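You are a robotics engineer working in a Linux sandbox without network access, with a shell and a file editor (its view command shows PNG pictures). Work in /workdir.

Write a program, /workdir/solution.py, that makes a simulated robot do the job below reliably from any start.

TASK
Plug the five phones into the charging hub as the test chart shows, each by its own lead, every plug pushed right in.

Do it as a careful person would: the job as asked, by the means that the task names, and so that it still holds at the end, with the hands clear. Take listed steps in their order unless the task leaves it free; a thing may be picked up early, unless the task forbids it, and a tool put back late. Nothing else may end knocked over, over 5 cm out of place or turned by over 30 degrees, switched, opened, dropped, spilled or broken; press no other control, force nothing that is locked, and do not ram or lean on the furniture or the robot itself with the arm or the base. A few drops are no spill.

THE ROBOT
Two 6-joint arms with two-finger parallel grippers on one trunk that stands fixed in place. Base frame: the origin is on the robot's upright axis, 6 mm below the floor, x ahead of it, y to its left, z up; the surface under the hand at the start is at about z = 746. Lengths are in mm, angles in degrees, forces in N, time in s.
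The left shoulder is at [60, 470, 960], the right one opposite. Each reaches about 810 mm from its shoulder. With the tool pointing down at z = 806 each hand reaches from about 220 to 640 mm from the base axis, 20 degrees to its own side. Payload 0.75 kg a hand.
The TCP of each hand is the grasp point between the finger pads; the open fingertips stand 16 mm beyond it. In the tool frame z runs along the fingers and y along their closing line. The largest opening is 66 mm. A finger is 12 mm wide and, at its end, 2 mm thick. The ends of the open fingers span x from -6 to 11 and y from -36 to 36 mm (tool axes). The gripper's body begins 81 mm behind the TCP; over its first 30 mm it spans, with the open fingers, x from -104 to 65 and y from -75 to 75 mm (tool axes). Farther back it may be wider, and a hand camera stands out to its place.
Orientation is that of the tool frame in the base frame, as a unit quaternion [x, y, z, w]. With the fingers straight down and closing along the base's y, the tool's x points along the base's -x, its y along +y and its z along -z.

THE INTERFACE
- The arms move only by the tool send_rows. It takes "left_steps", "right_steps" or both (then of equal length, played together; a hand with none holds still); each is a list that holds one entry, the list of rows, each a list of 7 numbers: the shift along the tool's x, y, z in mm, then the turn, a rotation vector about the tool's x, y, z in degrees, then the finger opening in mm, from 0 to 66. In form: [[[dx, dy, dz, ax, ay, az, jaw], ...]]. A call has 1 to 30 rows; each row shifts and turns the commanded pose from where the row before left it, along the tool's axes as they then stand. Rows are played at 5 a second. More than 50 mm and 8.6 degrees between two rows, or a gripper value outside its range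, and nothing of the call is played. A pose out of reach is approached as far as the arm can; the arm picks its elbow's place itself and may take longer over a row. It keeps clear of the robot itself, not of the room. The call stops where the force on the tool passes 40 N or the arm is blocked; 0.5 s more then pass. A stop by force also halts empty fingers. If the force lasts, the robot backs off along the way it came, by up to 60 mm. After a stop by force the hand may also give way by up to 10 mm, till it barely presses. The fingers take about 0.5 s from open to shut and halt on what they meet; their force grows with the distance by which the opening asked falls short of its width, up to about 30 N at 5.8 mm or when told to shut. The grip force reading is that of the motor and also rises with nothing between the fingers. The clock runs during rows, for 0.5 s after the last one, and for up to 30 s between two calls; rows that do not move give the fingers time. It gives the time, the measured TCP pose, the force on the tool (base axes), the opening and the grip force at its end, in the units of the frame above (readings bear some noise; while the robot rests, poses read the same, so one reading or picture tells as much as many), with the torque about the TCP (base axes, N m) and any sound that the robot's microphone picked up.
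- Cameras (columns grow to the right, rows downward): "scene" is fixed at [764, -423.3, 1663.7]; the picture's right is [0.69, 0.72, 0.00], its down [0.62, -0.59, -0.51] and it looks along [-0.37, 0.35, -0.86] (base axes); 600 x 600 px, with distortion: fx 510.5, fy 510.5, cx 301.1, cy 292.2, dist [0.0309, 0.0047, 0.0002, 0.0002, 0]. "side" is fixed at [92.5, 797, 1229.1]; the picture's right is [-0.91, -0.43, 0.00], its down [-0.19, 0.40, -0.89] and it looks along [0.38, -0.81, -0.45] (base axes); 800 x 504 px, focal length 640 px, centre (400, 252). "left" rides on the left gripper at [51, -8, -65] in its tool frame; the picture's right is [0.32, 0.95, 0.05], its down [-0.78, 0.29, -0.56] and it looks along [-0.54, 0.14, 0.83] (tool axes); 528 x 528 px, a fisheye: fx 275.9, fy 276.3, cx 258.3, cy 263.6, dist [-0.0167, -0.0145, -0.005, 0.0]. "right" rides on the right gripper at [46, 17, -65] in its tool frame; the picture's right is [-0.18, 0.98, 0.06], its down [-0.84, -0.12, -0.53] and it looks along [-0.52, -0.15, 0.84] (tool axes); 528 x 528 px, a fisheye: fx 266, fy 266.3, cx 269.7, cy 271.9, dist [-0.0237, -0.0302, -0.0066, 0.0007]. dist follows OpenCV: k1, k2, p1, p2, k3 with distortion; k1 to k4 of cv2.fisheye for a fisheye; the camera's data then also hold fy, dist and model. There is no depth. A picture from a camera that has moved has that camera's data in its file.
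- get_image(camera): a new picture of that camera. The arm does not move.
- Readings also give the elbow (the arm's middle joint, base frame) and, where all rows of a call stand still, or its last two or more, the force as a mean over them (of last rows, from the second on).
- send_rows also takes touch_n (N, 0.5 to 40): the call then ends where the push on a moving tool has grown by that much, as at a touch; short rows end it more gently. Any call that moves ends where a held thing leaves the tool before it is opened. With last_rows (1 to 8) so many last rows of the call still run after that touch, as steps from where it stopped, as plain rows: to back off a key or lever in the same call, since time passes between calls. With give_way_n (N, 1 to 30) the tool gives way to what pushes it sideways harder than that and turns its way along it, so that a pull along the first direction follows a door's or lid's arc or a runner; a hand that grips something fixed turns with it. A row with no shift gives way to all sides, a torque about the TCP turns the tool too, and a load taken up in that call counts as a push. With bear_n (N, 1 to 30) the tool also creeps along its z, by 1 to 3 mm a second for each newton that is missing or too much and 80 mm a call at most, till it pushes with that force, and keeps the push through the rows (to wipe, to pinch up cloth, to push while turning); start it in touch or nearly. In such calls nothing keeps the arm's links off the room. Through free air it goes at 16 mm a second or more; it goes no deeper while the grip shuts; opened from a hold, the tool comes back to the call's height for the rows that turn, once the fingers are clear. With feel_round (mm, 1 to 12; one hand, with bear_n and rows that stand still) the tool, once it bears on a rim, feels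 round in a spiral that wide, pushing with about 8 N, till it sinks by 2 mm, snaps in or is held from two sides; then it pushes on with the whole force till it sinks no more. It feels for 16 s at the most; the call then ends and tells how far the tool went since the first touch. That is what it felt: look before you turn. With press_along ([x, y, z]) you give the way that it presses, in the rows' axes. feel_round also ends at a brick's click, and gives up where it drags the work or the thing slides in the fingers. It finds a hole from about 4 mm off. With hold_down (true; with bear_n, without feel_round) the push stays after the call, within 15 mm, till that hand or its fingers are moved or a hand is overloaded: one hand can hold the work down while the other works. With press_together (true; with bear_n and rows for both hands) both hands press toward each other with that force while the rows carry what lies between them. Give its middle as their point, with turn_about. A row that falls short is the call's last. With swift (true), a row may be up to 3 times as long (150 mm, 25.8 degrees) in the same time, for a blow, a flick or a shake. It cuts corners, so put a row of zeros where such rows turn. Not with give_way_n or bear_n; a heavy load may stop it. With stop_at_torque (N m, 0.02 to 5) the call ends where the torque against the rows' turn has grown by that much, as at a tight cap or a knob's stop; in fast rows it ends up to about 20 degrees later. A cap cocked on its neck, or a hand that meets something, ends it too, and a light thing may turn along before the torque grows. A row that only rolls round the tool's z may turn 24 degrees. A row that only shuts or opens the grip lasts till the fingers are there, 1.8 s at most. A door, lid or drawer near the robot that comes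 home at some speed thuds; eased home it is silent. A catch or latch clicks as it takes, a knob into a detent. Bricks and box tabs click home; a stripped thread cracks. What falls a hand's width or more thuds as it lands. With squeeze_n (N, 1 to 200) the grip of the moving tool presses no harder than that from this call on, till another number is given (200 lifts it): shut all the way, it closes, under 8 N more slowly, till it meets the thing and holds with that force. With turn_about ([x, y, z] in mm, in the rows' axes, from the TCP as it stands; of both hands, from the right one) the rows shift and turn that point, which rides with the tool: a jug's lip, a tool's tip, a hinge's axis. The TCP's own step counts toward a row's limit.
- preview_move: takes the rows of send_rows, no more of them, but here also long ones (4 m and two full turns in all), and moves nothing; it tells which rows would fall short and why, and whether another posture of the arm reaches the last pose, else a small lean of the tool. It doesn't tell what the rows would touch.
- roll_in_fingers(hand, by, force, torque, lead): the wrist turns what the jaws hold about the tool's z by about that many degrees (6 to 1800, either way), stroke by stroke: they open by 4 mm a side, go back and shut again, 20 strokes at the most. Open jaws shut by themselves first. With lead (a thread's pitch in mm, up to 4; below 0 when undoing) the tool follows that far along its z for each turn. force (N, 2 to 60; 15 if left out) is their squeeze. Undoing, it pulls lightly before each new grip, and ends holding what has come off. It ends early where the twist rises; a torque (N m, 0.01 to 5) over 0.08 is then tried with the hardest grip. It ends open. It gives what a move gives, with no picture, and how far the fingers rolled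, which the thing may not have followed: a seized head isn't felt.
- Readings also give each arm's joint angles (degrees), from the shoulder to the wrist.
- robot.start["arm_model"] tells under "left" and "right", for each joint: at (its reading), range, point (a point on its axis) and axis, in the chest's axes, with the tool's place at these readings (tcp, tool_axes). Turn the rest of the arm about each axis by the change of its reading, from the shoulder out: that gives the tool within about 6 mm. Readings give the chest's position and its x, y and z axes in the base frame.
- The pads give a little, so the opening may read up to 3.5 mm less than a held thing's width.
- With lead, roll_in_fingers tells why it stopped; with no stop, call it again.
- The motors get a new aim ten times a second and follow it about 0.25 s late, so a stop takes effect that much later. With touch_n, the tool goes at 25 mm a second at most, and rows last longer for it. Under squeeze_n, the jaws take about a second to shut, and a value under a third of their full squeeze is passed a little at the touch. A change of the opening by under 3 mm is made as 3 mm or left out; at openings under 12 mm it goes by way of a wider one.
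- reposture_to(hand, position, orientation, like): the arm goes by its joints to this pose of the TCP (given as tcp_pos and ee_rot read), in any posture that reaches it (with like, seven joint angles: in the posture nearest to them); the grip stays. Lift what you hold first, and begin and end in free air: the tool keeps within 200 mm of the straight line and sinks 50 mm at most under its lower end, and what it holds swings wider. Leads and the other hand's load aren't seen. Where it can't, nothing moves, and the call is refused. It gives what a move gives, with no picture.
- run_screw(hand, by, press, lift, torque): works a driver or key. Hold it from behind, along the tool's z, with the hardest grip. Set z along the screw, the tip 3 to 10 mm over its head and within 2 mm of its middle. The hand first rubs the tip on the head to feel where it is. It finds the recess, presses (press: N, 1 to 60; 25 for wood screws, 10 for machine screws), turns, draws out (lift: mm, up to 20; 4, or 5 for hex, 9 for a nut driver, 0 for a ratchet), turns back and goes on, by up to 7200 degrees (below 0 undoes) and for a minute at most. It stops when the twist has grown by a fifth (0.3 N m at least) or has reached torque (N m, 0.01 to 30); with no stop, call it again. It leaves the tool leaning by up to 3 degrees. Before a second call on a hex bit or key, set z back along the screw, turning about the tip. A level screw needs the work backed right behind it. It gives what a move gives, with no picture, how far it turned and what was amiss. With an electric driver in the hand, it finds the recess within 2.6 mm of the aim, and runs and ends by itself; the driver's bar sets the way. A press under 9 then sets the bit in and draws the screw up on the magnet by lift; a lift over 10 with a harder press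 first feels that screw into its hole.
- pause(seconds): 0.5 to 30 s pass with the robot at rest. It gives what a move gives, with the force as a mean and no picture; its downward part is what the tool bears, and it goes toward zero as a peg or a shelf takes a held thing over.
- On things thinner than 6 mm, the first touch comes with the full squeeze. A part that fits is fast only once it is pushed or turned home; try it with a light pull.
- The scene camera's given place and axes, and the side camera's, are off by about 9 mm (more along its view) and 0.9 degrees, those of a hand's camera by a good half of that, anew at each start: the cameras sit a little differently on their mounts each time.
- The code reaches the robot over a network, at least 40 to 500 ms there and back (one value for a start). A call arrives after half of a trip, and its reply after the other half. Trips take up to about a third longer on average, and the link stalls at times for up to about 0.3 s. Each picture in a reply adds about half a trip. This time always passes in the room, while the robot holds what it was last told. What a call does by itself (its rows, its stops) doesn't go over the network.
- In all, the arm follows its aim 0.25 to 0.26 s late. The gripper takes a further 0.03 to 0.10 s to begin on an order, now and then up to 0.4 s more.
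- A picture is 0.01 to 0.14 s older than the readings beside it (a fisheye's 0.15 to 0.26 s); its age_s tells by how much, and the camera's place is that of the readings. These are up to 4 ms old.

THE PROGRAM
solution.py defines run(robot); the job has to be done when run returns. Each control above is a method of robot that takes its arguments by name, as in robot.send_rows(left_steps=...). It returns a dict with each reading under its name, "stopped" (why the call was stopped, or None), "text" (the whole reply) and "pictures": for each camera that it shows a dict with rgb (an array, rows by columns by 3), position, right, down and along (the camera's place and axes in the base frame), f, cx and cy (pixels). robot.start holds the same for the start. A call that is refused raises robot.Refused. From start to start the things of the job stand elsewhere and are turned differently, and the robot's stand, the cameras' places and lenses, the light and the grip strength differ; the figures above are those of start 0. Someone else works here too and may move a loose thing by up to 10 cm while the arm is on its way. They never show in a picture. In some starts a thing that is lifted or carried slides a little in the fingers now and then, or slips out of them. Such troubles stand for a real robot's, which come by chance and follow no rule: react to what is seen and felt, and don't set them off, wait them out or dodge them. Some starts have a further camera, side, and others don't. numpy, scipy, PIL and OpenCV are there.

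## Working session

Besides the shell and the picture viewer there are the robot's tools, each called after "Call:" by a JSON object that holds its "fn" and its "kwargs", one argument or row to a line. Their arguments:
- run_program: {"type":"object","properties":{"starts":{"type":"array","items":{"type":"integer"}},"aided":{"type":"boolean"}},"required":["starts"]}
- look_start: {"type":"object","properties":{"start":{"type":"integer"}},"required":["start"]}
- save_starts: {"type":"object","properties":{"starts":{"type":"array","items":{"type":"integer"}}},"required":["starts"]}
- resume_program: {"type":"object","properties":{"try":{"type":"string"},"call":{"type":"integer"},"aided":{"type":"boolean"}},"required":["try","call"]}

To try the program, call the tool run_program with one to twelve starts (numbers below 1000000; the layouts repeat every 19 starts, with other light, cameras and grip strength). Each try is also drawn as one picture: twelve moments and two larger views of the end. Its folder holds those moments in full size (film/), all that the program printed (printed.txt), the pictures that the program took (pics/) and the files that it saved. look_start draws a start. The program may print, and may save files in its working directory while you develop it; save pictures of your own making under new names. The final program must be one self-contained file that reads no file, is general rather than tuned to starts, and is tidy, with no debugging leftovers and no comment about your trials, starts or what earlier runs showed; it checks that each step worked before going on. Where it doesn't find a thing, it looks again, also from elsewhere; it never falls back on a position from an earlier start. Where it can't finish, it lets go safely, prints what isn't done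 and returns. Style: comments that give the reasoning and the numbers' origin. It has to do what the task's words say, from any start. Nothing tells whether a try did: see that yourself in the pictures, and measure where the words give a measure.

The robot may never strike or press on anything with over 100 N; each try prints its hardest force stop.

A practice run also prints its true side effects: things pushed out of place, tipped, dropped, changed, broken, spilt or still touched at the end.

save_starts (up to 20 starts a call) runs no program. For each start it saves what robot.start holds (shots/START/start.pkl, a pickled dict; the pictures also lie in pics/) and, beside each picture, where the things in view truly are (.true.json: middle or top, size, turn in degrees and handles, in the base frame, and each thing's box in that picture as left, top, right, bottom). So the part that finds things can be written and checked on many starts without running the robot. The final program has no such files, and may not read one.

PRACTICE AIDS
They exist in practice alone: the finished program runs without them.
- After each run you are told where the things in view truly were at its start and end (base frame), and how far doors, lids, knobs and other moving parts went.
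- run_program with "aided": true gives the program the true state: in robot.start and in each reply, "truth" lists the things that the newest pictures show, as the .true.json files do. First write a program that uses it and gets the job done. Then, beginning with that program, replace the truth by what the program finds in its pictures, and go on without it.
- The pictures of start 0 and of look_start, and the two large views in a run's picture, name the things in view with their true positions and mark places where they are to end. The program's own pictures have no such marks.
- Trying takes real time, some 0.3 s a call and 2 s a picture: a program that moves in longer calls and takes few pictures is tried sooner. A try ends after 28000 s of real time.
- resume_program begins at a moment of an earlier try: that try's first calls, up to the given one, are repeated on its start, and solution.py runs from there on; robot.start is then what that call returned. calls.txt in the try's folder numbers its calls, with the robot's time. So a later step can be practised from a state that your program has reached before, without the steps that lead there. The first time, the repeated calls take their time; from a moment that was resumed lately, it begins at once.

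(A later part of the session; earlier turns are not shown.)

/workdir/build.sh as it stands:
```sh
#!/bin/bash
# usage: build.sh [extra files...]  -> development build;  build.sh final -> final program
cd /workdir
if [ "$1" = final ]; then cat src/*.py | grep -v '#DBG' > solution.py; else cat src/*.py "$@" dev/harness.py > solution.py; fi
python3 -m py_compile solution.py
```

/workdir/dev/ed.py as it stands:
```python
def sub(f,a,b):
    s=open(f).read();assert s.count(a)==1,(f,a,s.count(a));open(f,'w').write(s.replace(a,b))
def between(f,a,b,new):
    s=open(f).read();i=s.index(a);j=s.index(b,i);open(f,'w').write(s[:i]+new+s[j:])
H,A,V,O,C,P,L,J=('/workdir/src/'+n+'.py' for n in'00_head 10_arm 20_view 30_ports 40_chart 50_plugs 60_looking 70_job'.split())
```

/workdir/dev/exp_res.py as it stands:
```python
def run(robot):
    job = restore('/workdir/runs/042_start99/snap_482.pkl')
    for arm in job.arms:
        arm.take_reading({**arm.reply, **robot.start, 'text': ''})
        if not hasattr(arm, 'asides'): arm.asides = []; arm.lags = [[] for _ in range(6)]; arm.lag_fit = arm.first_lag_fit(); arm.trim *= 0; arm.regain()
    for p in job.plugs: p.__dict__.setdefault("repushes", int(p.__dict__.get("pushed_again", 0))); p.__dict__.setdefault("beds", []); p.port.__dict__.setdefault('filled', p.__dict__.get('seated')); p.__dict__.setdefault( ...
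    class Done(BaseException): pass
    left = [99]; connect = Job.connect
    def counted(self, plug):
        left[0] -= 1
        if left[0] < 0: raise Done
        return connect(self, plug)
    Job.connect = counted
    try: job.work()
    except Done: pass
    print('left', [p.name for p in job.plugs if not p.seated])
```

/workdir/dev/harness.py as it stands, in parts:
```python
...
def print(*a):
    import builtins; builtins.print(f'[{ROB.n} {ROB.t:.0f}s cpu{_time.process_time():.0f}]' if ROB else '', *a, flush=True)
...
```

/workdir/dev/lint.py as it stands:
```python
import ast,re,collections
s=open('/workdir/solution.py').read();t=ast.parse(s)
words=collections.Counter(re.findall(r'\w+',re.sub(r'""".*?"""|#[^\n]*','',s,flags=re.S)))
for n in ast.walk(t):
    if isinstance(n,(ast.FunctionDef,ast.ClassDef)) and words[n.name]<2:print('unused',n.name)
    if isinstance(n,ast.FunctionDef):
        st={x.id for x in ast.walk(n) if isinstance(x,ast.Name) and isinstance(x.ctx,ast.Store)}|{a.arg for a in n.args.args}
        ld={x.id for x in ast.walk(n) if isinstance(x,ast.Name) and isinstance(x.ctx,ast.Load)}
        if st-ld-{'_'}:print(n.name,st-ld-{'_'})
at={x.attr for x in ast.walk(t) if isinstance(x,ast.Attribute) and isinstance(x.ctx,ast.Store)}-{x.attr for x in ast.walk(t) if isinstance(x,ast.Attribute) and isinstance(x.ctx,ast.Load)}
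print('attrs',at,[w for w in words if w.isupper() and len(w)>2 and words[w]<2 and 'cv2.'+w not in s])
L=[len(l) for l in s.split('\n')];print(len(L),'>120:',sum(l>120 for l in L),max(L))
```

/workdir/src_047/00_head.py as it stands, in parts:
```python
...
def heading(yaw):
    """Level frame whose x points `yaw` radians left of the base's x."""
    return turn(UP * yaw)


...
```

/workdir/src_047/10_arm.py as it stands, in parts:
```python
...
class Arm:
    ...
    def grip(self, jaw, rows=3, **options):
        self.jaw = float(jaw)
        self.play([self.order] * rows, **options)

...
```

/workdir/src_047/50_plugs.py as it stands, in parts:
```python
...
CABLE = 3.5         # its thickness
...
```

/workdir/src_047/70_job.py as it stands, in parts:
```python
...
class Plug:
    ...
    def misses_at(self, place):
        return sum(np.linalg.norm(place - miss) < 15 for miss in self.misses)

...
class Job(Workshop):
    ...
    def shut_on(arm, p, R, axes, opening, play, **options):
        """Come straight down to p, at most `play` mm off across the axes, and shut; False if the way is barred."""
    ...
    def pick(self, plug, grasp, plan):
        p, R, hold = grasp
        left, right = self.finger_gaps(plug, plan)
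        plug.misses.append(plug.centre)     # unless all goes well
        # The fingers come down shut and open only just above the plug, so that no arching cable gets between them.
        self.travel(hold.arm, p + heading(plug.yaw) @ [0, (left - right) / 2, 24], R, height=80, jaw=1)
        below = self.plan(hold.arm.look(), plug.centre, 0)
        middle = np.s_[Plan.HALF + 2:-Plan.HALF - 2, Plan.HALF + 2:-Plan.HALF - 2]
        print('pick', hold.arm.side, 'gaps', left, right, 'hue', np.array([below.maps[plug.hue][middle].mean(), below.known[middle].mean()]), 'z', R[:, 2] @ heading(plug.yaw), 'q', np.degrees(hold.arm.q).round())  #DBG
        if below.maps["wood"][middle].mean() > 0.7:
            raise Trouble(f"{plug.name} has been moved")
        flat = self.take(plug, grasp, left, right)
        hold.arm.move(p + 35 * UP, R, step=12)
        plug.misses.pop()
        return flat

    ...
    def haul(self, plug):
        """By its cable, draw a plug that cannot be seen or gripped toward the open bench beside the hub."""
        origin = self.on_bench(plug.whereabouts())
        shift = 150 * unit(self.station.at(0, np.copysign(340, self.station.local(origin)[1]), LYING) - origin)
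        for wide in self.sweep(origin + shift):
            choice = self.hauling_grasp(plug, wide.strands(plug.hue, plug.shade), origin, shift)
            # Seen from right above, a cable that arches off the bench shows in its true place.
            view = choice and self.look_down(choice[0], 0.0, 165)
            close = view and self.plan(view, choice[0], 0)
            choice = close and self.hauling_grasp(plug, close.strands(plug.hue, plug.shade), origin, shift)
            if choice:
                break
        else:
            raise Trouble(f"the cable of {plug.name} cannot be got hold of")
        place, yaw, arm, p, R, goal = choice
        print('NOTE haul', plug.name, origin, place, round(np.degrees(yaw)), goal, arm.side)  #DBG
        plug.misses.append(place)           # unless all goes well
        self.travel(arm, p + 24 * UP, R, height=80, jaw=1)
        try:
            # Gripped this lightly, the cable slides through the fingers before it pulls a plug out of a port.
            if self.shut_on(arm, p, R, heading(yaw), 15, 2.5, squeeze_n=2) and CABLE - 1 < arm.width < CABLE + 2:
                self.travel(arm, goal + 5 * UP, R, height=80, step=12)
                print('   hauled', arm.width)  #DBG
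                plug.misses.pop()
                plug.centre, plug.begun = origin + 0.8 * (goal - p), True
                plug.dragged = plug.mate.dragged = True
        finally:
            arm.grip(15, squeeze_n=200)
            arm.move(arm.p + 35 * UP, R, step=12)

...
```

```bash
cd /workdir && cat src/00_head.py src/10_arm.py
```

```text
"""Plug five phones into the charging hub as the test chart shows."""
import collections
import functools
import itertools

import cv2
import numpy as np
from scipy import special
from scipy.optimize import least_squares, linear_sum_assignment
from scipy.spatial import ConvexHull
from scipy.spatial.transform import Rotation

cv2.setNumThreads(1)


class Trouble(Exception):
    """A step did not work; the message says which."""


# ---------------------------------------------------------------- geometry

UP = np.array([0.0, 0.0, 1.0])
CORNERS = np.array(list(itertools.product((-0.5, 0.5), repeat=3)))


def turn(vector):
    """Rotation matrix of a rotation vector (radians)."""
    return cv2.Rodrigues(np.asarray(vector, float))[0]


def turn_vector(matrix):
    return Rotation.from_matrix(matrix).as_rotvec()


def heading(yaw):
    """Level frame whose x points `yaw` radians left of the base's x."""
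    return turn(UP * yaw)


def tool_axes(yaw, lean, roll=0.0):
    """Fingers down, closing across the heading, then leaned so that they point ahead along it (radians)."""
    return heading(yaw) @ turn([roll, 0, 0]) @ turn([0, -lean, 0]) @ np.diag([-1.0, 1.0, -1.0])


def wrap(angle):
    return (angle + np.pi) % (2 * np.pi) - np.pi


def unit(vector):
    return vector / np.linalg.norm(vector, axis=-1, keepdims=True)


def cross(a, b):
    """np.cross without its overhead, which would dominate the kinematics."""
    return a[..., [1, 2, 0]] * b[..., [2, 0, 1]] - a[..., [2, 0, 1]] * b[..., [1, 2, 0]]


def hidden(points, eye, corners):
    """Which points the convex solid with these corners hides from the eye."""
    planes = ConvexHull(corners).equations
    outside, slope = planes[:, :3] @ eye + planes[:, 3], (points - eye) @ planes[:, :3].T + 1e-12
    crossing = -outside / slope
    return np.where(slope < 0, crossing, 0).max(-1) < np.minimum(np.where(slope > 0, crossing, 1).min(-1), 1)


def blur(image, sigma):
    return cv2.GaussianBlur(image, (0, 0), sigma)


def disc(radius):
    return (np.hypot(*np.indices((2 * radius + 1,) * 2) - radius) < radius + 0.4).astype(np.uint8)


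def masked_blur(image, mask, sigma):
    """Local mean over the masked pixels alone."""
    weight = blur(mask, sigma) + 1e-4
    if image.ndim == 3:
        return blur(image * mask[..., None], sigma) / weight[..., None]
    return blur(image * mask, sigma) / weight


def peak(score):
    """Sub-pixel (row, column) of a map's maximum, its value and its weakest curvature; None on the border."""
    i, j = np.unravel_index(score.argmax(), score.shape)
    if not (0 < i < score.shape[0] - 1 and 0 < j < score.shape[1] - 1):
        return None
    s = score[i - 1:i + 2, j - 1:j + 2].tolist()
    gi, gj = (s[2][1] - s[0][1]) / 2, (s[1][2] - s[1][0]) / 2
    a, c = 2 * s[1][1] - s[2][1] - s[0][1], 2 * s[1][1] - s[1][2] - s[1][0]
    b = (s[2][0] + s[0][2] - s[2][2] - s[0][0]) / 4
    det = a * c - b * b
    if det <= 1e-12:
        return np.array([i, j], float), s[1][1], 0.0
    shift = np.clip([(c * gi - b * gj) / det, (a * gj - b * gi) / det], -1, 1)
    return shift + [i, j], s[1][1], (a + c) / 2 - np.hypot((a - c) / 2, b)


# ---------------------------------------------------------------- the arms

JOINTS = [0, 1, 3, 4, 5, 6]     # the third of the seven readings is a joint that this arm lacks
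JAW_OPEN = 66.0
# Corners of a finger in the tool frame, y counted from its pad; traced from the hand cameras' pictures.
FINGER = np.array([[x, y, 16.0] for x in (8.3, -2.3) for y in (0, 2)]
                  + [[x, y, -52.0] for x in (22, -25) for y in (7, 30)] + [[-25, y, -85.0] for y in (7, 45)])
STIFFNESS = np.array([78.0, 270, 250, 52, 80, 20])      # of the joints, N m a radian; measured by pressing
MOST_BEND = 0.12        # radians; with a joint 7.5 degrees off its order, the robot takes the arm to be blocked

# What calibration finds for an arm, and how far each part is expected to be off (radians, mm, pixels).
ZEROS, MOUNT_SHIFT, MOUNT_TURN, FLEX, BASE_SHIFT, BASE_TILT, LENS = (
    slice(0, 6), slice(6, 9), slice(9, 12), slice(12, 18), slice(18, 21), slice(21, 23), slice(23, 26))
ERROR_SPREAD = np.r_[[0.02] * 3, [0.05] * 3, [5.0] * 3, [0.008] * 3, [0.001] * 3, [0.005] * 3,
                     [1.5] * 3, [0.005] * 2, 0.003, 1.0, 1.0]


def on_both_fingers(points, jaw):
    """Where these points of a finger lie on one and on the other at this opening."""
    return (points + [0, jaw / 2, 0]) * np.array([[[1, 1, 1]], [[1, -1, 1]]])


class Chain:
    """One arm's kinematics: as the motors read it, and as it truly stands once calibrated."""

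    def __init__(self, start, side):
        model = start["arm_model"][side]
        chest, axes = np.array(start["chest position"]), np.array(start["chest axes"])
        self.at = np.radians(model["at"])[JOINTS]
        self.range = np.radians(model["range"])[JOINTS]
        self.points = np.array(model["point"])[JOINTS] @ axes + chest
        self.axes = unit(np.array(model["axis"])[JOINTS] @ axes)
        self.tcp = np.array(model["tcp"]) @ axes + chest
        self.tool = Rotation.from_matrix((np.array(model["tool_axes"]) @ axes).T).as_matrix()
        eye, eye_axes = picture_pose(start["pictures"][side])
        self.given_mount = self.tool.T @ (eye - self.tcp), self.tool.T @ eye_axes
        self.errors = np.zeros(len(ERROR_SPREAD))

    def links(self, q):
        """TCP, tool axes, and each joint's axis and a point on it."""
        R, shift = np.eye(3), np.zeros(3)
        axes, points = np.empty((6, 3)), np.empty((6, 3))
        for j in range(6):
            axes[j], points[j] = R @ self.axes[j], R @ self.points[j] + shift
            R = R @ turn(self.axes[j] * (q[j] - self.at[j]))
            shift = points[j] - R @ self.points[j]
        return R @ self.tcp + shift, R @ self.tool, axes, points

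    def jacobian(self, q, point=None):
        tcp, _, axes, points = self.links(q)
        return np.vstack([cross(axes, (tcp if point is None else point) - points).T, axes.T])

    def weight(self, q):
        """Torque of gravity on each joint (N m), with rough masses: only its pattern matters, its size is fitted."""
        tcp, _, axes, points = self.links(q)
        torque = np.zeros(6)
        for kg, place, last in ((0.8, 0.3 * points[1] + 0.7 * points[2], 2), (0.75, points[3], 3),
                                (0.9, 0.58 * points[4] + 0.42 * tcp, 5)):
            torque[:last] -= kg * 9.81e-3 * cross(axes, place - points)[:last, 2]
        return torque

    def solve(self, p, R, q):
        """Motor angles near q at which the pose is read; None where there are none."""
        q = np.array(q, float)
        for _ in range(30):
            tcp, tool, axes, points = self.links(q)
            J = np.vstack([cross(axes, tcp - points).T, axes.T * 200])
            miss = np.r_[p - tcp, cv2.Rodrigues(R @ tool.T)[0].ravel() * 200]
            if miss @ miss < 1e-4:
                return q
            step = np.linalg.solve(J.T @ J + np.eye(6), J.T @ miss)
            q += step * min(1.0, 0.4 / np.abs(step).max())
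            q[2] = max(q[2], 0.22)      # the elbow is straight at 11 degrees; never go through that
        return None

    def true_pose(self, q):
        e = self.errors
        tcp, tool, _, points = self.links(q + e[ZEROS] + e[FLEX] * self.weight(q))
        tilt = turn([*e[BASE_TILT], 0])
        return points[1] + tilt @ (tcp - points[1]) + e[BASE_SHIFT], tilt @ tool

    def true_solve(self, p, R, q):
        """Motor angles at which the tool truly has this pose; None where there are none."""
        e = self.errors
        tilt, shoulder = turn([*e[BASE_TILT], 0]), self.points[1]
        bent = self.solve(shoulder + tilt.T @ (p - e[BASE_SHIFT] - shoulder), tilt.T @ R, q + e[ZEROS])
        return None if bent is None else bent - e[ZEROS] - e[FLEX] * self.weight(bent - e[ZEROS])

    def mount(self):
        """The camera's true place and axes in the tool frame."""
        return (self.given_mount[0] + self.errors[MOUNT_SHIFT],
                turn(self.errors[MOUNT_TURN]) @ self.given_mount[1])

    def postures(self, p, R):
        """The motor angles, wrist bent one way and the other, at which the tool truly has this pose."""
        upper, fore = self.points[2] - self.points[1], self.points[4] - self.points[2]
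        wrist = p - R[:, 2] * np.linalg.norm(self.tcp - self.points[4]) - self.points[1]
        a, b, d = np.linalg.norm([upper, fore, wrist], axis=1)
        if not 100 < d < a + b:
            return []
        upper, fore, line = (np.arctan2(np.hypot(v[0], v[1]), v[2]) for v in (upper, fore, wrist))
        shoulder = line - np.arccos((a * a + d * d - b * b) / (2 * a * d)) - upper
        elbow = line + np.arccos((b * b + d * d - a * a) / (2 * b * d)) - fore - shoulder
        bearing = np.arctan2(wrist[1], wrist[0]) * self.axes[0, 2]
        q = np.array([bearing, self.at[1] + shoulder, self.at[2] + elbow, 0, 0, 0])
        _, tool, axes, _ = self.links(q)
        M, senses = tool.T @ R, np.sign((axes[3:] * tool.T[[2, 1, 2]]).sum(1))
        found = []
        for way in (1, -1):
            q[3:] = senses * [np.arctan2(way * M[1, 2], way * M[0, 2]), way * np.arccos(np.clip(M[2, 2], -1, 1)),
                              np.arctan2(way * M[2, 1], -way * M[2, 0])]
            found.append(self.true_solve(p, R, q - self.errors[ZEROS]))
        return [q for q in found if q is not None and self.margin(q) > 1.5]

    def margin(self, q):
        return np.degrees(min((q - self.range[:, 0]).min(), (self.range[:, 1] - q).min()))

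    def room(self, p, R):
        """Degrees left to a joint's stop, a straight elbow or wrist, or the trunk; below 0 if out of reach."""
        rooms = [-90.0]
        for q in self.postures(p, R):
            # The robot keeps the hand's root, 130 mm behind the TCP, up to 232 mm ahead; 3 mm count as a degree.
            tcp, tool, _, _ = self.links(q)
            trunk = (tcp[0] - 130 * tool[0, 2] - 232) / 3
            # The elbow counts half: it turns twice as far as the shoulder for the same reach.
            rooms.append(min(self.margin(q), (np.degrees(q[2]) - 24) / 2, abs(np.degrees(q[4])) - 4, trunk))
        return max(rooms)


class Arm:
    """Moves one hand to true poses.

    Each joint is a spring with dry friction: it rests `sag` from its order and starts to move only once the
    order is a further `band` away. Both are learned from the moves themselves and added to every order.
    """

    def __init__(self, robot, side):
        self.robot, self.side = robot, side
        self.sign = 1.0 if side == "left" else -1.0
        self.chain = Chain(robot.start, side)
        self.lens = Lens(robot.start["pictures"][side])
        self.snaps = 0                  # how many have been heard
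        self.take_reading(robot.start)
        self.order = self.q.copy()
        self.ordered_p, self.ordered_R = self.chain.links(self.order)[:2]
        self.asides = []                # how far left of where they were seen this hand has felt the ports to be
        self.jaw = JAW_OPEN
        self.way = np.zeros(6)          # the side of its friction band on which each joint's order lies
        self.trim = np.zeros(6)         # what the fitted lag missed at the present posture
        self.lags = [[] for _ in range(6)]
        self.lag_fit = self.first_lag_fit()

    @staticmethod
    def first_lag_fit():
        """Per joint: offset, sag per N m, band, band per N m; sizes typical of this kind of arm."""
        return np.radians([[0, 0, 0.25, 0], [0, -0.14, 0.2, 0.05], [0, -0.18, 0.2, 0.06],
                           [0, -0.5, 0.15, 0], [0, -0.4, 0.12, 0], [0, 0, 0.3, 0]])

    def take_reading(self, reply):
        """The joint angles come in tenths of a degree (1 mm at the hand); the TCP reading sharpens them."""
        self.reply = reply
        self.snaps += "snap" in reply.get("text", "")
        q = np.radians(reply[self.side + "_joint angles"])[JOINTS]
        tcp, tool, _, _ = self.chain.links(q)
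        read = Rotation.from_quat(reply[self.side + "_ee_rot"]).as_matrix()
        weight = np.array([20.0] * 3 + [1000.0] * 3)
        miss = np.r_[reply[self.side + "_tcp_pos"] - tcp, turn_vector(read @ tool.T)] * weight
        J = self.chain.jacobian(q) * weight[:, None]
        self.q = q + np.linalg.solve(J.T @ J + np.eye(6) * 1e6, J.T @ miss)
        self.p, self.R = self.chain.true_pose(self.q)
        self.width = reply[self.side + "_width"]
        self.force = np.array(reply.get(self.side + "_mean force", reply[self.side + "_wrist_force"]))  #DBG

    def lag(self, q, way):
        """How far the order must lie from q to bring each joint there, moving in the sense `way`."""
        load = self.chain.weight(q)
        return (self.lag_fit * np.c_[np.ones(6), load, way, way * np.abs(load)]).sum(1)

    def at_ease(self):
        """The order under which the arm stays where it is and presses on nothing."""
        return self.q + self.lag(self.q, np.zeros(6))

    def learn_lag(self, moved):
        load = self.chain.weight(self.q)
        prior = np.diag([0.05, 4.0, 0.5, 25.0])
        for j in np.flatnonzero(moved):
            self.lags[j].append([1, load[j], self.way[j], self.way[j] * abs(load[j]), self.order[j] - self.q[j]])
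            rows = np.array(self.lags[j][-120:])
            A, b = rows[:, :4], rows[:, 4]
            self.lag_fit[j] = np.linalg.solve(A.T @ A + prior, A.T @ b + prior @ self.first_lag_fit()[j])

    def rows(self, orders):
        """Rows that take the ordered pose through these joint orders, split where one would be too long.

        The robot rounds each row. Rounding them here first keeps its ordered pose from drifting away from ours.
        """
        rows = []
        for order in orders:
            self.order = np.array(order)
            p, R = self.chain.links(order)[:2]
            angle = np.degrees(np.linalg.norm(turn_vector(self.ordered_R.T @ R)))
            for parts in range(int(max(np.linalg.norm(p - self.ordered_p) / 49, angle / 8.4)) + 1, 0, -1):
                shift = np.round((p - self.ordered_p) @ self.ordered_R / parts, 1)
                twist = np.round(np.degrees(turn_vector(self.ordered_R.T @ R)) / parts, 2)
                self.ordered_p = self.ordered_p + self.ordered_R @ shift
                self.ordered_R = self.ordered_R @ turn(np.radians(twist))
                rows.append([*shift.tolist(), *twist.tolist(), self.jaw])
        return rows

    def play(self, orders, **options):
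        rows = self.rows(orders)
        for k in range(0, len(rows), 30):
            self.take_reading(self.robot.send_rows(**{self.side + "_steps": [rows[k:k + 30]]}, **options))
            if self.reply["stopped"] or "out of reach" in self.reply["text"]:
                why = self.reply["stopped"] or "out of reach"
                self.regain()
                raise Trouble(f"the {self.side} arm was stopped ({why})")

    def regain(self):
        """At the start and after a stop the robot's order is unknown; reposture_to sets it to a known pose."""
        order = self.at_ease()
        p, R = self.chain.links(order)[:2]
        like = np.insert(np.degrees(order), 2, 0.0)
        try:
            self.take_reading(self.robot.reposture_to(hand=self.side, position=p.tolist(), like=like.tolist(),
                                                      orientation=Rotation.from_matrix(R).as_quat().tolist()))
        except self.robot.Refused:
            pass
        self.order, self.ordered_p, self.ordered_R, self.way = order, p, R, np.zeros(6)

    def path(self, points, R, step=30.0):
        """Joint angles that lead the TCP in straight lines through the points and leave the tool with axes R.

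        On the way the wrist's joints just turn evenly. Holding the tool's axes to a course instead would whip
        the forearm round whenever the wrist comes near to straight.
        """
        def effort(q):
            return abs(q[3] - self.q[3]) + 4 * max(0.0, abs(q[3]) - 1.7)

        goal = min(self.chain.postures(np.asarray(points[-1], float), R), key=effort, default=None)
        if goal is None:
            raise Trouble(f"the {self.side} arm does not reach {np.round(points[-1])}")
        corners = np.array([self.p, *points], float)
        lengths = np.linalg.norm(np.diff(corners, axis=0), axis=1) + 1e-6
        turning = lengths.copy()
        if len(lengths) > 2:            # rise and descend with hardly any turning
            turning[[0, -1]] *= 0.15
        shares = np.r_[0, np.cumsum(turning)] / turning.sum()
        low, high = self.chain.range[:3, 0] + [0.04, 0.04, 0.35], self.chain.range[:3, 1] - 0.04
        path = []
        for k, length in enumerate(lengths):
            swing = np.degrees(np.abs(goal - self.q).max()) * (shares[k + 1] - shares[k])
            for part in np.linspace(0, 1, int(max(length / step, swing / 7)) + 2)[1:]:
                q = self.q + (goal - self.q) * (shares[k] + part * (shares[k + 1] - shares[k]))
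                for _ in range(3):
                    J = self.chain.jacobian(q)[:3, :3]
                    miss = corners[k] + part * (corners[k + 1] - corners[k]) - self.chain.true_pose(q)[0]
                    q[:3] = np.clip(q[:3] + np.linalg.solve(J.T @ J + 100 * np.eye(3), J.T @ miss), low, high)
                path.append(q)
        return path[:-1] + [goal]

    def move(self, p, R, step=30.0, free=True):
        self.follow(self.path([p], R, step), free)

    def follow(self, path, free=True):
        """Go through joint angles. Only a move that ends in free air tells how the joints lag."""
        if len(path) > 2:               # ease into the end, so that no joint coasts past it
            path[-1:] = [path[-2] + (path[-1] - path[-2]) * share for share in (0.6, 0.9, 1.0)]
        orders, before, run = [], self.q, np.zeros(6)
        for q in path:
            change = q - before
            run = np.where(change * run < 0, 0, run) + change
            self.way = np.clip(self.way + change / np.radians(0.1), -1, 1)
            self.trim *= np.exp(-np.abs(change).max() / np.radians(15))
            orders.append(q + self.lag(q, self.way) + self.trim)
            before = q
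        self.play(orders + orders[-1:])
        moved = free & (np.abs(run) > np.radians(0.5)) & (np.abs(path[-1] - self.q) < np.radians(2.0))
        self.learn_lag(moved)
        missed = self.order - self.q - self.lag(self.q, self.way)
        self.trim += 0.6 * moved * (missed - self.trim)

    def press(self, p, R, point, loads, lead):
        """Bend the joints' springs so that a point of the tool exerts these loads (force and torque) in turn.

        `lead` is how far the order lay ahead of the joints as they came this way through free air.
        """
        q = self.chain.true_solve(p, R, self.q)
        if q is None:
            raise Trouble(f"the {self.side} arm is at the end of its reach")
        J = self.chain.jacobian(self.q + self.chain.errors[ZEROS], self.p + self.R @ point)
        J[:3] /= 1000
        orders = self.q + np.clip(q - self.q + lead + loads @ J / STIFFNESS, -MOST_BEND, MOST_BEND)
        self.play([(self.order + orders[0]) / 2, *orders])

    def relax(self):
        self.way = np.zeros(6)
        self.play([(self.order + self.at_ease()) / 2, self.at_ease()])

    def grip(self, jaw, rows=3, **options):
        self.jaw = float(jaw)
        self.play([self.order] * rows, **options)

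    def look(self):
        return View(self, self.robot.get_image(camera=self.side)["pictures"][self.side])
```

```bash
cd /workdir && ls -d */ | head -20; ls runs 2>/dev/null | tail -5; d=$(find / -maxdepth 4 -type d -name '047_start108' 2>/dev/null | head -1); echo $d; ls $d | head -20; cat lg.sh sm.sh res.sh
```

```text
__pycache__/
dev/
pics/
runs/
shots/
src/
src_022/
src_026/
src_029/
src_033/
src_035/
src_039/
src_040/
src_042/
src_047/
start0/
tools/
v/
047_start107
047_start108
047_start109
047_start110
047_start111
/workdir/runs/047_start108
calls.txt
film
film.png
fits.pkl
log.pkl
log_00176.pkl
log_00578.pkl
out.txt
pics
printed.txt
snap_110.pkl
snap_154.pkl
snap_181.pkl
snap_205.pkl
snap_230.pkl
snap_277.pkl
snap_320.pkl
snap_348.pkl
snap_378.pkl
snap_383.pkl
#!/bin/bash
# lg.sh run from to [pattern]
awk -v a=$2 -v b=$3 '{n=substr($1,2)+0} n>=a && n<=b' /workdir/runs/$1/out.txt | grep -E "${4:-.}" | grep -v snapshot | sed -E 's/ [0-9]+s cpu[0-9]+//; s/ +/ /g; s/array//g; s/\[ /[/g; s/ \]/]/g' | cut -c1-${5:-170}
#!/bin/bash
# summary of runs: sm.sh 019
for d in /workdir/runs/$1*; do echo "## $(basename $d) $(tail -1 $d/out.txt | cut -c1-110)"; grep -E "Trying|Stopping|REFUSED|Trace|NOTE" $d/out.txt | sed -E 's/ [0-9]+s cpu[0-9]+//; s/Trying again: //; s/NOTE //; s/the //g; s/ plug//; s/ +/ /g; s/\[ /[/; s/\. 7[0-9][0-9]\.[0-9 ]*\]/]/; s/arm was stopped \(stopped in row [0-9]+ \([a-z]+ hand\)/STOP/' | cut -c1-72 | head -${2:-12}; done
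#!/bin/bash
# usage: res.sh run call [plugs to attempt]  -> builds a solution that resumes from that snapshot
cat > /workdir/dev/exp_res.py <<EOT
def run(robot):
    job = restore('/workdir/runs/$1/snap_$2.pkl')
    for arm in job.arms:
        arm.take_reading({**arm.reply, **robot.start, 'text': ''})
        if not hasattr(arm, 'asides'): arm.asides = []; arm.lags = [[] for _ in range(6)]; arm.lag_fit = arm.first_lag_fit(); arm.trim *= 0; arm.regain()
    for p in job.plugs: p.__dict__.setdefault("repushes", int(p.__dict__.get("pushed_again", 0))); p.__dict__.setdefault("beds", []); p.port.__dict__.setdefault('filled', p.__dict__.get('seated')); p.__dict__.setdefault('begun', p.port.filled)
    class Done(BaseException): pass
    left = [${3:-99}]; connect = Job.connect
    def counted(self, plug):
        left[0] -= 1
        if left[0] < 0: raise Done
        return connect(self, plug)
    Job.connect = counted
    try: job.work()
    except Done: pass
    print('left', [p.name for p in job.plugs if not p.seated])
EOT
/workdir/build.sh dev/exp_res.py
```

```bash
cd /workdir && ./lg.sh 047_start108 340 560 'NOTE|shut|above|hauled|Trying|=====|pick' 130 | head -70; grep -n "squeeze" runs/047_start108/calls.txt | head -5 | cut -c1-300
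```

```text
[348] ===== the wide yellow plug
[356] pick left gaps 3.0 6.0 hue [0.99 1.] z [-0.5 0. -0.87] q [1. 33. 103. 36. 59. -127.]
[358] above [1.24 -2.33 12.9]
[360] above [-1.28 2.67 9.97]
[362] above [-0.34 -0.2 11.29]
[364] shut [-0.26 -0.27 0.16] 14.2
[367] NOTE put down the wide yellow plug [350. 360. 750.98] 75 0 1.0
[378] pick left gaps 6.0 6.0 hue [0.21 1.] z [0.52 0. -0.86] q [38. 24. 121. -32. 56. 144.]
[378] Trying again: the wide yellow plug has been moved.
[378] ===== the wide yellow plug
[383] pick left gaps 6.0 6.0 hue [0.22 1.] z [0.52 0. -0.86] q [38. 24. 122. -33. 56. 144.]
[383] Trying again: the wide yellow plug has been moved.
[383] ===== the wide yellow plug
[392] NOTE haul the wide yellow plug [350.06 360.43 750.98] [345.98 338.56 750.98] 75 [401.03 472.9 762.98] left
[395] above [-0.76 -0.74 10.46]
[397] shut [-0.85 0.33 -0.48] 12.0
[408] NOTE haul the wide yellow plug [350.06 360.1 750.98] [331.98 303.56 750.98] 60 [387.44 446.11 762.98] left
[411] above [-0.5 0.22 11.54]
[413] shut [-0.48 0.78 -0.3] 12.0
[424] NOTE haul the wide yellow plug [350.06 360.29 750.98] [290.98 268.56 750.98] 30 [347.7 409.95 762.98] left
[427] above [-0.22 -0.6 11.8]
[429] shut [-0.46 0.71 -0.43] 11.6
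[440] NOTE haul the wide yellow plug [350.01 360.26 750.98] [271.98 255.56 750.98] 45 [328.32 397.54 762.98] left
[443] above [-1.36 0.55 11.36]
[445] shut [-0.04 1.02 -0.45] 13.4
[456] NOTE haul the wide yellow plug [350.07 360.06 750.98] [313.98 283.56 750.98] 45 [369.98 425.67 762.98] left
[459] above [-0.21 0.7 10.07]
[461] shut [-0.34 1.23 -0.36] 8.8
[463] Trying again: the wide yellow plug does not stay where it can be taken.
[463] ===== the wide yellow plug
[472] NOTE haul the wide yellow plug [350.05 360.45 750.98] [345.98 338.56 750.98] 75 [401.07 472.9 762.98] left
[475] above [-0.48 1.39 11.16]
[477] shut [-0.42 0.65 -0.37] 12.0
[488] NOTE haul the wide yellow plug [350.03 360.46 750.98] [331.98 303.56 750.98] 60 [387.85 445.96 762.98] left
[491] above [-0.2 1.11 10.44]
[493] shut [-0.01 0.37 -0.48] 2.6
[494] hauled 2.4
[503] pick left gaps 6.0 6.0 hue [0.3 1.] z [0.52 -0. -0.86] q [13. 29. 112. -19. 66. 156.]
[505] above [0.23 0.85 11.28]
[507] shut [-0.62 -0.35 0.44] 14.4
[524] NOTE missed the wide yellow plug [0.6 0.] [1.7 -3.15 -0.1]
[542] NOTE missed the wide yellow plug [0.6 0.9] [2.11 -5.25 -0.12]
[552] NOTE missed the wide yellow plug [0.6 -0.9] [2.09 -4.84 -1.6]
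```

```bash
cd /workdir && for f in runs/0[34]*/out.txt; do awk -v f=$f '/NOTE haul/{h=1; print f, $0; next} h&&/shut|blocked/{print "     ", $0; h=0}' $f; done | sed -E 's/ [0-9]+s cpu[0-9]+//; s/ +/ /g; s/runs\///; s/\/out.txt//' | grep -v "NOTE haul" | head -60
```

```text
 [19] shut [ 0.61 -1.89 -0.49] 1.3
 [39] shut [-1.82 -1.04 -1.18] 3.1
 [88] shut [-1.58 -1.11 -1.03] 3.1
 [142] shut [-0.59 1.01 -0.58] 7.6
 [208] shut [-0.26 0.77 -0.83] 6.9
 [274] shut [-0.99 -0.39 -1.23] 3.1
 [462] shut [ 0.59 -2.56 -0.23] 3.2
 [328] shut [-0.1 -0.14 -0.66] 3.1
 [427] shut [-1.14 -1.3 -0.7 ] 2.5
 [441] shut [-1.2 -0.41 -0.58] 3.2
 [767] shut [-0.87 0.19 -1.07] 3.2
 [784] shut [ 0.24 -0.76 -1.01] 7.0
 [798] shut [-0.03 -1.16 -0.5 ] 3.2
 [262] shut [ 0.89 -2.03 0.43] 3.2
 [268] shut [ 0.27 -4.17 3.08] 0.0
 [325] shut [ 0.2 0.03 -0.15] 2.8
 [406] shut [ 0.37 1.3 -0.27] 3.1
 [572] shut [-0.26 2.5 -0.58] 2.7
 [259] shut [ 0.8 -0.65 0.01] 3.1
 [364] shut [ 0.01 0.81 -0.08] 9.5
 [378] shut [ 1.31 0.3 -0.13] 3.1
 [194] shut [-0.65 0.45 -0.63] 9.4
 [208] shut [ 0.15 -1.09 -0.38] 3.1
 [298] shut [-0.87 -1.18 -0.41] 3.3
 [397] shut [-0.85 0.33 -0.48] 12.0
 [413] shut [-0.48 0.78 -0.3 ] 12.0
 [429] shut [-0.46 0.71 -0.43] 11.6
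 [445] shut [-0.04 1.02 -0.45] 13.4
 [461] shut [-0.34 1.23 -0.36] 8.8
 [477] shut [-0.42 0.65 -0.37] 12.0
 [493] shut [-0.01 0.37 -0.48] 2.6
```

```bash
cd /workdir && sed -n '394,400p' runs/047_start108/calls.txt | cut -c1-400; cat dev/harness.py; python3 - <<'E'
import pickle
l=pickle.load(open('/workdir/runs/047_start108/log.pkl','rb'))
print(type(l), len(l))
E
```

```text
394 773.6 s send_rows
395 775.4 s send_rows
396 777.2 s send_rows
397 783.6 s send_rows
398 784.8 s send_rows
399 786.6 s send_rows
400 789.0 s send_rows


# ---- development harness
import pickle as _pk, sys as _sys, time as _time, types as _types, traceback as _tb, os as _os
np.set_printoptions(suppress=True, linewidth=200, precision=2)
_mod = _types.ModuleType('sol'); _sys.modules['sol'] = _mod
for _k, _v in list(globals().items()):
    if isinstance(_v, type) and _v.__module__ == __name__: _v.__module__ = 'sol'; setattr(_mod, _k, _v)
class _Rob:
    def __init__(s, r):
        s.r = r; s.start = r.start; s.Refused = r.Refused; s.f = open('log.pkl', 'wb'); _pk.dump(('start', {}, dict(r.start)), s.f); s.n = 0; s.t = 0; s.truth = {t['name']: t for t in r.start.get('truth') or []}
    def __getattr__(s, k):
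        def call(**kw):
            s.n += 1
            try: o = getattr(s.r, k)(**kw)
            except s.Refused as e:
                print('REFUSED', k, e); _pk.dump((k, kw, str(e)), s.f); raise
            s.t = o.get('time_s', s.t)
            for t in o.get('truth') or []: s.truth[t['name']] = t
            ex = [l for l in o['text'].split('\n') if not l.startswith(('time_s', 'left_', 'right_', 'chest', 'left joints', 'right joints', 'head pan', 'taken', 'stops so far'))]
            if ex and k != 'preview_move': print('   ROBOT:', ex)
            o2 = dict(o); o2['pictures'] = {c: {a: b for a, b in p.items() if a != 'rgb'} for c, p in o['pictures'].items()}
            for c, p in o['pictures'].items(): o2['pictures'][c]['png'] = cv2.imencode('.png', p['rgb'], [cv2.IMWRITE_PNG_COMPRESSION, 1])[1]
            _pk.dump((k, kw, o2), s.f); s.f.flush()
            if s.f.tell() > 3e7: s.f = open(f'log_{s.n:05d}.pkl', 'wb')
            return o
        return call
ROB = None
def print(*a):
    import builtins; builtins.print(f'[{ROB.n} {ROB.t:.0f}s cpu{_time.process_time():.0f}]' if ROB else '', *a, flush=True)
class _P(_pk.Pickler):
    def persistent_id(s, o): return 'rob' if o is ROB else None
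    def reducer_override(s, o):
        if isinstance(o, np.ndarray) and o.dtype == np.uint8 and o.shape[:2] == (528, 528):
            return cv2.imdecode, (cv2.imencode('.png', o)[1], -1)
        return NotImplemented
class _U(_pk.Unpickler):
    def persistent_load(s, i): return ROB
def snapshot(o):
    with open(f'snap_{ROB.n}.pkl', 'wb') as f: _P(f).dump(o)
    print('snapshot', ROB.n)
def restore(p): return _U(open(p, 'rb')).load()
_run = run
def run(robot):
    global ROB
    _sys.stdout = open('out.txt', 'w', buffering=1); ROB = _Rob(robot)
    try: _run(ROB)
    except BaseException: print(_tb.format_exc()); _sys.stderr.write('CRASH ' + _tb.format_exc()[-300:])
_measured = Hold.measured
def _logged(self, view, *a, **k):
    out = _measured(self, view, *a, **k)
    with open('fits.pkl', 'ab') as f:
        _P(f).dump(dict(n=ROB.n, shape=self.shape, centre=self.centre, axes=self.axes, args=a, out=(out[0].centre, out[0].axes, out[1]), q=view.q, side=view.side, by=_sys._getframe(1).f_code.co_name))
    return out
Hold.measured = _logged
<class 'tuple'> 3
```

```bash
cd /workdir && cat > solution.py <<'E'
def run(robot):
    print('start', robot.start['left_width'], robot.start['left_finger_force'], robot.start['left_wrist_force'], robot.start['left_tcp_pos'])
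    for k in range(2):
        r = robot.send_rows(left_steps=[[[0,0,0,0,0,0,0]]*5])
        print('more rows', r['left_width'], r['left_finger_force'], r['time_s'])
    robot.get_image(camera='left')
    for k in range(8):
        r = robot.send_rows(left_steps=[[[0,0,-1,0,0,0,0]]+[[0,0,0,0,0,0,0]]*3])
        print('up', k, r['left_width'], r['left_finger_force'], r['left_tcp_pos'], r['left_wrist_force'], r['time_s'])
E
```

```text
(no output)
```

Call:
{"fn": "resume_program", "kwargs": {
  "try": "047_start108",
  "call": 397
}}

```text
start 108: the program ran to its end; ended at 798 s after 11 calls; force stops 0; side effects: tr yellow lead a is still touched; picture: runs/048_start108/film.png
truly, at the start (base frame, mm): red test lead middle [297.0, 490.0, 749.0]; wide red plug middle [416.0, 449.0, 751.0], turned -114.0 degrees; slim red plug middle [399.0, 410.0, 750.0], turned -116.0 degrees; white test lead middle [403.0, 362.0, 749.0]; wide white plug middle [526.0, 382.0, 751.0], turned -118.0 degrees; slim white plug middle [526.0, 334.0, 750.0], turned -91.0 degrees; blue test lead middle [472.0, -190.0, 749.0]; wide blue plug middle [573.0, -174.0, 751.0], turned -133.0 degrees; slim blue plug middle [607.0, -230.0, 750.0], turned -109.0 degrees; yellow test lead middle [427.0, 466.0, 749.0]; wide yellow plug middle [535.0, 463.0, 751.0], turned -72.0 degrees; slim yellow plug middle [549.0, 423.0, 750.0], turned -72.0 degrees; grey test lead middle [369.0, -300.0, 749.0]; wide grey plug middle [484.0, -300.0, 751.0], turned -138.0 degrees; slim grey plug middle [485.0, -376.0, 750.0], turned -117.0 degrees; purple phone middle [527.0, -6.0, 817.0], turned -86.0 degrees
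truly, at the end (base frame, mm): red test lead middle [315.0, 466.0, 749.0]; wide red plug middle [414.0, 381.0, 751.0], turned -136.0 degrees; slim red plug middle [394.0, 376.0, 750.0], turned -122.0 degrees; white test lead middle [297.0, 208.0, 772.0]; wide white plug middle [372.0, 123.0, 769.0], turned -87.0 degrees; slim white plug middle [426.0, 246.0, 816.0], turned -86.0 degrees; blue test lead middle [300.0, -12.0, 770.0]; wide blue plug middle [375.0, 70.0, 770.0], turned -86.0 degrees; slim blue plug middle [442.0, -11.0, 817.0], turned -87.0 degrees; yellow test lead middle [309.0, 192.0, 768.0]; wide yellow plug middle [344.0, 364.0, 752.0], turned -12.0 degrees; slim yellow plug middle [437.0, 74.0, 816.0], turned -87.0 degrees; grey test lead middle [316.0, -122.0, 770.0]; wide grey plug middle [382.0, -33.0, 769.0], turned -86.0 degrees; slim grey plug middle [448.0, -97.0, 817.0], turned -86.0 degrees; pink phone middle [511.0, 252.0, 817.0], turned -86.0 degrees
start 12.0 3.3 [-0.3, -0.3, 8.2] [343.1, 342.7, 763.1]
more rows 12.0 2.5 785.2
more rows 12.0 2.6 786.8
up 0 11.8 2.5 [343.1, 342.7, 763.1] [-0.4, 0.2, 7.0] 788.2
up 1 11.6 1.7 [343.1, 342.7, 763.1] [0.9, -1.0, 3.4] 789.6
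up 2 11.4 1.2 [343.1, 342.7, 763.1] [3.6, -1.0, 1.8] 791.0
up 3 4.8 3.8 [341.6, 343.9, 763.2] [1.4, -1.7, 1.0] 792.9
up 4 4.8 4.4 [340.8, 344.4, 763.1] [0.9, -0.3, -1.1] 794.3
up 5 4.8 4.0 [340.1, 344.9, 763.4] [0.9, -1.4, -1.8] 795.6
up 6 4.8 4.5 [339.6, 345.2, 763.5] [2.0, -1.0, -2.1] 797.0
up 7 4.8 4.0 [339.8, 345.0, 764.9] [1.6, 0.1, -2.2] 798.4
```

```bash
cd /workdir && grep -n "^CABLE" src/*.py; cat > solution.py <<'E'
def run(robot):
    def show(t, r): print(t, r['left_width'], r['left_finger_force'], r['left_tcp_pos'], r['left_wrist_force'], r['time_s'])
    show('start', robot.start)
    show('8', robot.send_rows(left_steps=[[[0,0,0,0,0,0,0]]*5], squeeze_n=8))
    show('2', robot.send_rows(left_steps=[[[0,0,0,0,0,0,0]]*3], squeeze_n=2))
    for k in range(3):
        show('up', robot.send_rows(left_steps=[[[0,0,-5,0,0,0,0]]+[[0,0,0,0,0,0,0]]*3]))
E
```

```text
src/50_plugs.py:6:CABLE = 3.5         # its thickness
```

Call:
{"fn": "resume_program", "kwargs": {
  "try": "047_start108",
  "call": 396
}}

```text
start 108: the program ran to its end; ended at 785 s after 5 calls; force stops 0; side effects: tr yellow lead a is still touched; tr yellow lead is still touched; picture: runs/049_start108/film.png
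truly, at the start (base frame, mm): red test lead middle [297.0, 490.0, 749.0]; wide red plug middle [416.0, 449.0, 751.0], turned -114.0 degrees; slim red plug middle [399.0, 410.0, 750.0], turned -116.0 degrees; white test lead middle [403.0, 362.0, 749.0]; wide white plug middle [526.0, 382.0, 751.0], turned -118.0 degrees; slim white plug middle [526.0, 334.0, 750.0], turned -91.0 degrees; blue test lead middle [472.0, -190.0, 749.0]; wide blue plug middle [573.0, -174.0, 751.0], turned -133.0 degrees; slim blue plug middle [607.0, -230.0, 750.0], turned -109.0 degrees; yellow test lead middle [427.0, 466.0, 749.0]; wide yellow plug middle [535.0, 463.0, 751.0], turned -72.0 degrees; slim yellow plug middle [549.0, 423.0, 750.0], turned -72.0 degrees; grey test lead middle [369.0, -300.0, 749.0]; wide grey plug middle [484.0, -300.0, 751.0], turned -138.0 degrees; slim grey plug middle [485.0, -376.0, 750.0], turned -117.0 degrees; purple phone middle [527.0, -6.0, 817.0], turned -86.0 degrees
truly, at the end (base frame, mm): red test lead middle [315.0, 466.0, 749.0]; wide red plug middle [414.0, 381.0, 751.0], turned -136.0 degrees; slim red plug middle [394.0, 376.0, 750.0], turned -122.0 degrees; white test lead middle [297.0, 208.0, 772.0]; wide white plug middle [372.0, 123.0, 769.0], turned -87.0 degrees; slim white plug middle [426.0, 246.0, 816.0], turned -86.0 degrees; blue test lead middle [300.0, -12.0, 770.0]; wide blue plug middle [375.0, 70.0, 770.0], turned -86.0 degrees; slim blue plug middle [442.0, -11.0, 817.0], turned -87.0 degrees; yellow test lead middle [309.0, 191.0, 769.0]; wide yellow plug middle [342.0, 365.0, 758.0], turned -11.0 degrees; slim yellow plug middle [437.0, 74.0, 816.0], turned -87.0 degrees; grey test lead middle [316.0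, -122.0, 770.0]; wide grey plug middle [382.0, -33.0, 769.0], turned -86.0 degrees; slim grey plug middle [448.0, -97.0, 817.0], turned -86.0 degrees; pink phone middle [511.0, 252.0, 817.0], turned -86.0 degrees
start 15.0 0.6 [344.0, 342.4, 763.2] [0.4, 0.4, 2.4] 777.2
8 4.2 7.8 [342.1, 343.2, 762.8] [-2.0, -0.8, 7.9] 779.4
2 4.4 4.0 [342.2, 343.2, 762.8] [-1.0, -1.0, 10.0] 780.6
up 4.8 4.6 [340.0, 344.2, 763.1] [-0.2, -0.5, -1.2] 782.0
up 4.8 4.2 [338.6, 345.3, 764.5] [0.5, -0.9, -2.4] 783.3
up 4.8 4.8 [338.1, 345.6, 770.2] [1.1, -0.6, -2.2] 784.7
```

```bash
cd /workdir/dev && python3 - <<'E'
from ed import *
sub(J, '''            # Gripped this lightly, the cable slides through the fingers before it pulls a plug out of a port.
            if self.shut_on(arm, p, R, heading(yaw), 15, 2.5, squeeze_n=2) and CABLE - 1 < arm.width < CABLE + 2:
''', '''            # It takes some newtons to shut the fingers against their friction on the bench.
            if self.shut_on(arm, p, R, heading(yaw), 15, 2.5, squeeze_n=8) and CABLE / 2 < arm.width < CABLE + 2:
                # Gripped this lightly, the cable slides through the fingers before it pulls a plug out of a port.
                arm.grip(0, squeeze_n=2)
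''')
sub(J, '''        if below.maps["wood"][middle].mean() > 0.7:
            raise Trouble''', '''        # A yellow plug can pass for wood here; one that has just been found in the same place again is there.
        if below.maps["wood"][middle].mean() > 0.7 and plug.misses_at(plug.centre) == 1:
            raise Trouble''')
E
cd .. && ./lg.sh 047_start108 500 900 'NOTE|Trying|=====|pick|lined|held|measured' 150 | head -50
```

```text
[503] pick left gaps 6.0 6.0 hue [0.3 1.] z [0.52 -0. -0.86] q [13. 29. 112. -19. 66. 156.]
[515] lined [-3.09 1.02 -1.26]
[517] lined [-2.2 -1.15 1.59]
[519] lined [-1.86 -0.17 -0.77]
[524] NOTE missed the wide yellow plug [0.6 0.] [1.7 -3.15 -0.1]
[529] lined [-1.45 -1.89 1.04]
[531] lined [-2.22 0.67 -0.08]
[533] lined [-1.72 2.44 -0.33]
[535] lined [-0.3 -1.51 3.18]
[537] lined [-2.86 2.2 -0.34]
[542] NOTE missed the wide yellow plug [0.6 0.9] [2.11 -5.25 -0.12]
[547] lined [-0.66 0.83 -1.11]
[552] NOTE missed the wide yellow plug [0.6 -0.9] [2.09 -4.84 -1.6]
[557] lined [-1.8 1.74 -0.73]
[559] lined [-2.29 0.62 0.14]
[561] lined [-2.94 1.38 0.38]
[571] ===== the wide red plug
[580] pick left gaps 6.0 6.0 hue [0.99 1.] z [0.52 -0. -0.86] q [-2. 19. 133. 74. 26. -117.]
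[590] lined [-2.25 1.23 -0.24]
[600] ===== the slim red plug
[607] pick left gaps 6.0 6.0 hue [0.93 1.] z [0.52 -0. -0.86] q [34. 20. 131. -60. 35. 125.]
[616] lined [-2.01 -0.59 0.21]
[618] lined [-2.2 2.68 -0.93]
[620] lined [-2.61 0.8 0.2]
[629] ===== check
```

```bash
cd /workdir && ./build.sh final && python3 dev/lint.py; awk 'length>120' solution.py | head; wc -l solution.py; grep -n "print(" solution.py; grep -nE "DBG|snapshot|open\(|pickle" solution.py; rm -rf src_050; cp -r src src_050
```

```text
attrs set() []
2234 >120: 0 120
2233 solution.py
551:    def footprint(self, view):
603:        cover = np.array([self.footprint(view) for view in self.views])
2209:                    print(f"Trying again: {trouble}.")
2223:        print(f"Stopping: {trouble}.")
2228:            print(f"Not parked: {trouble}.")
2231:        print("Not plugged in: " + (", ".join(left) or "any lead") + ".")
2233:        print("All five phones are plugged in as the chart shows.")
```

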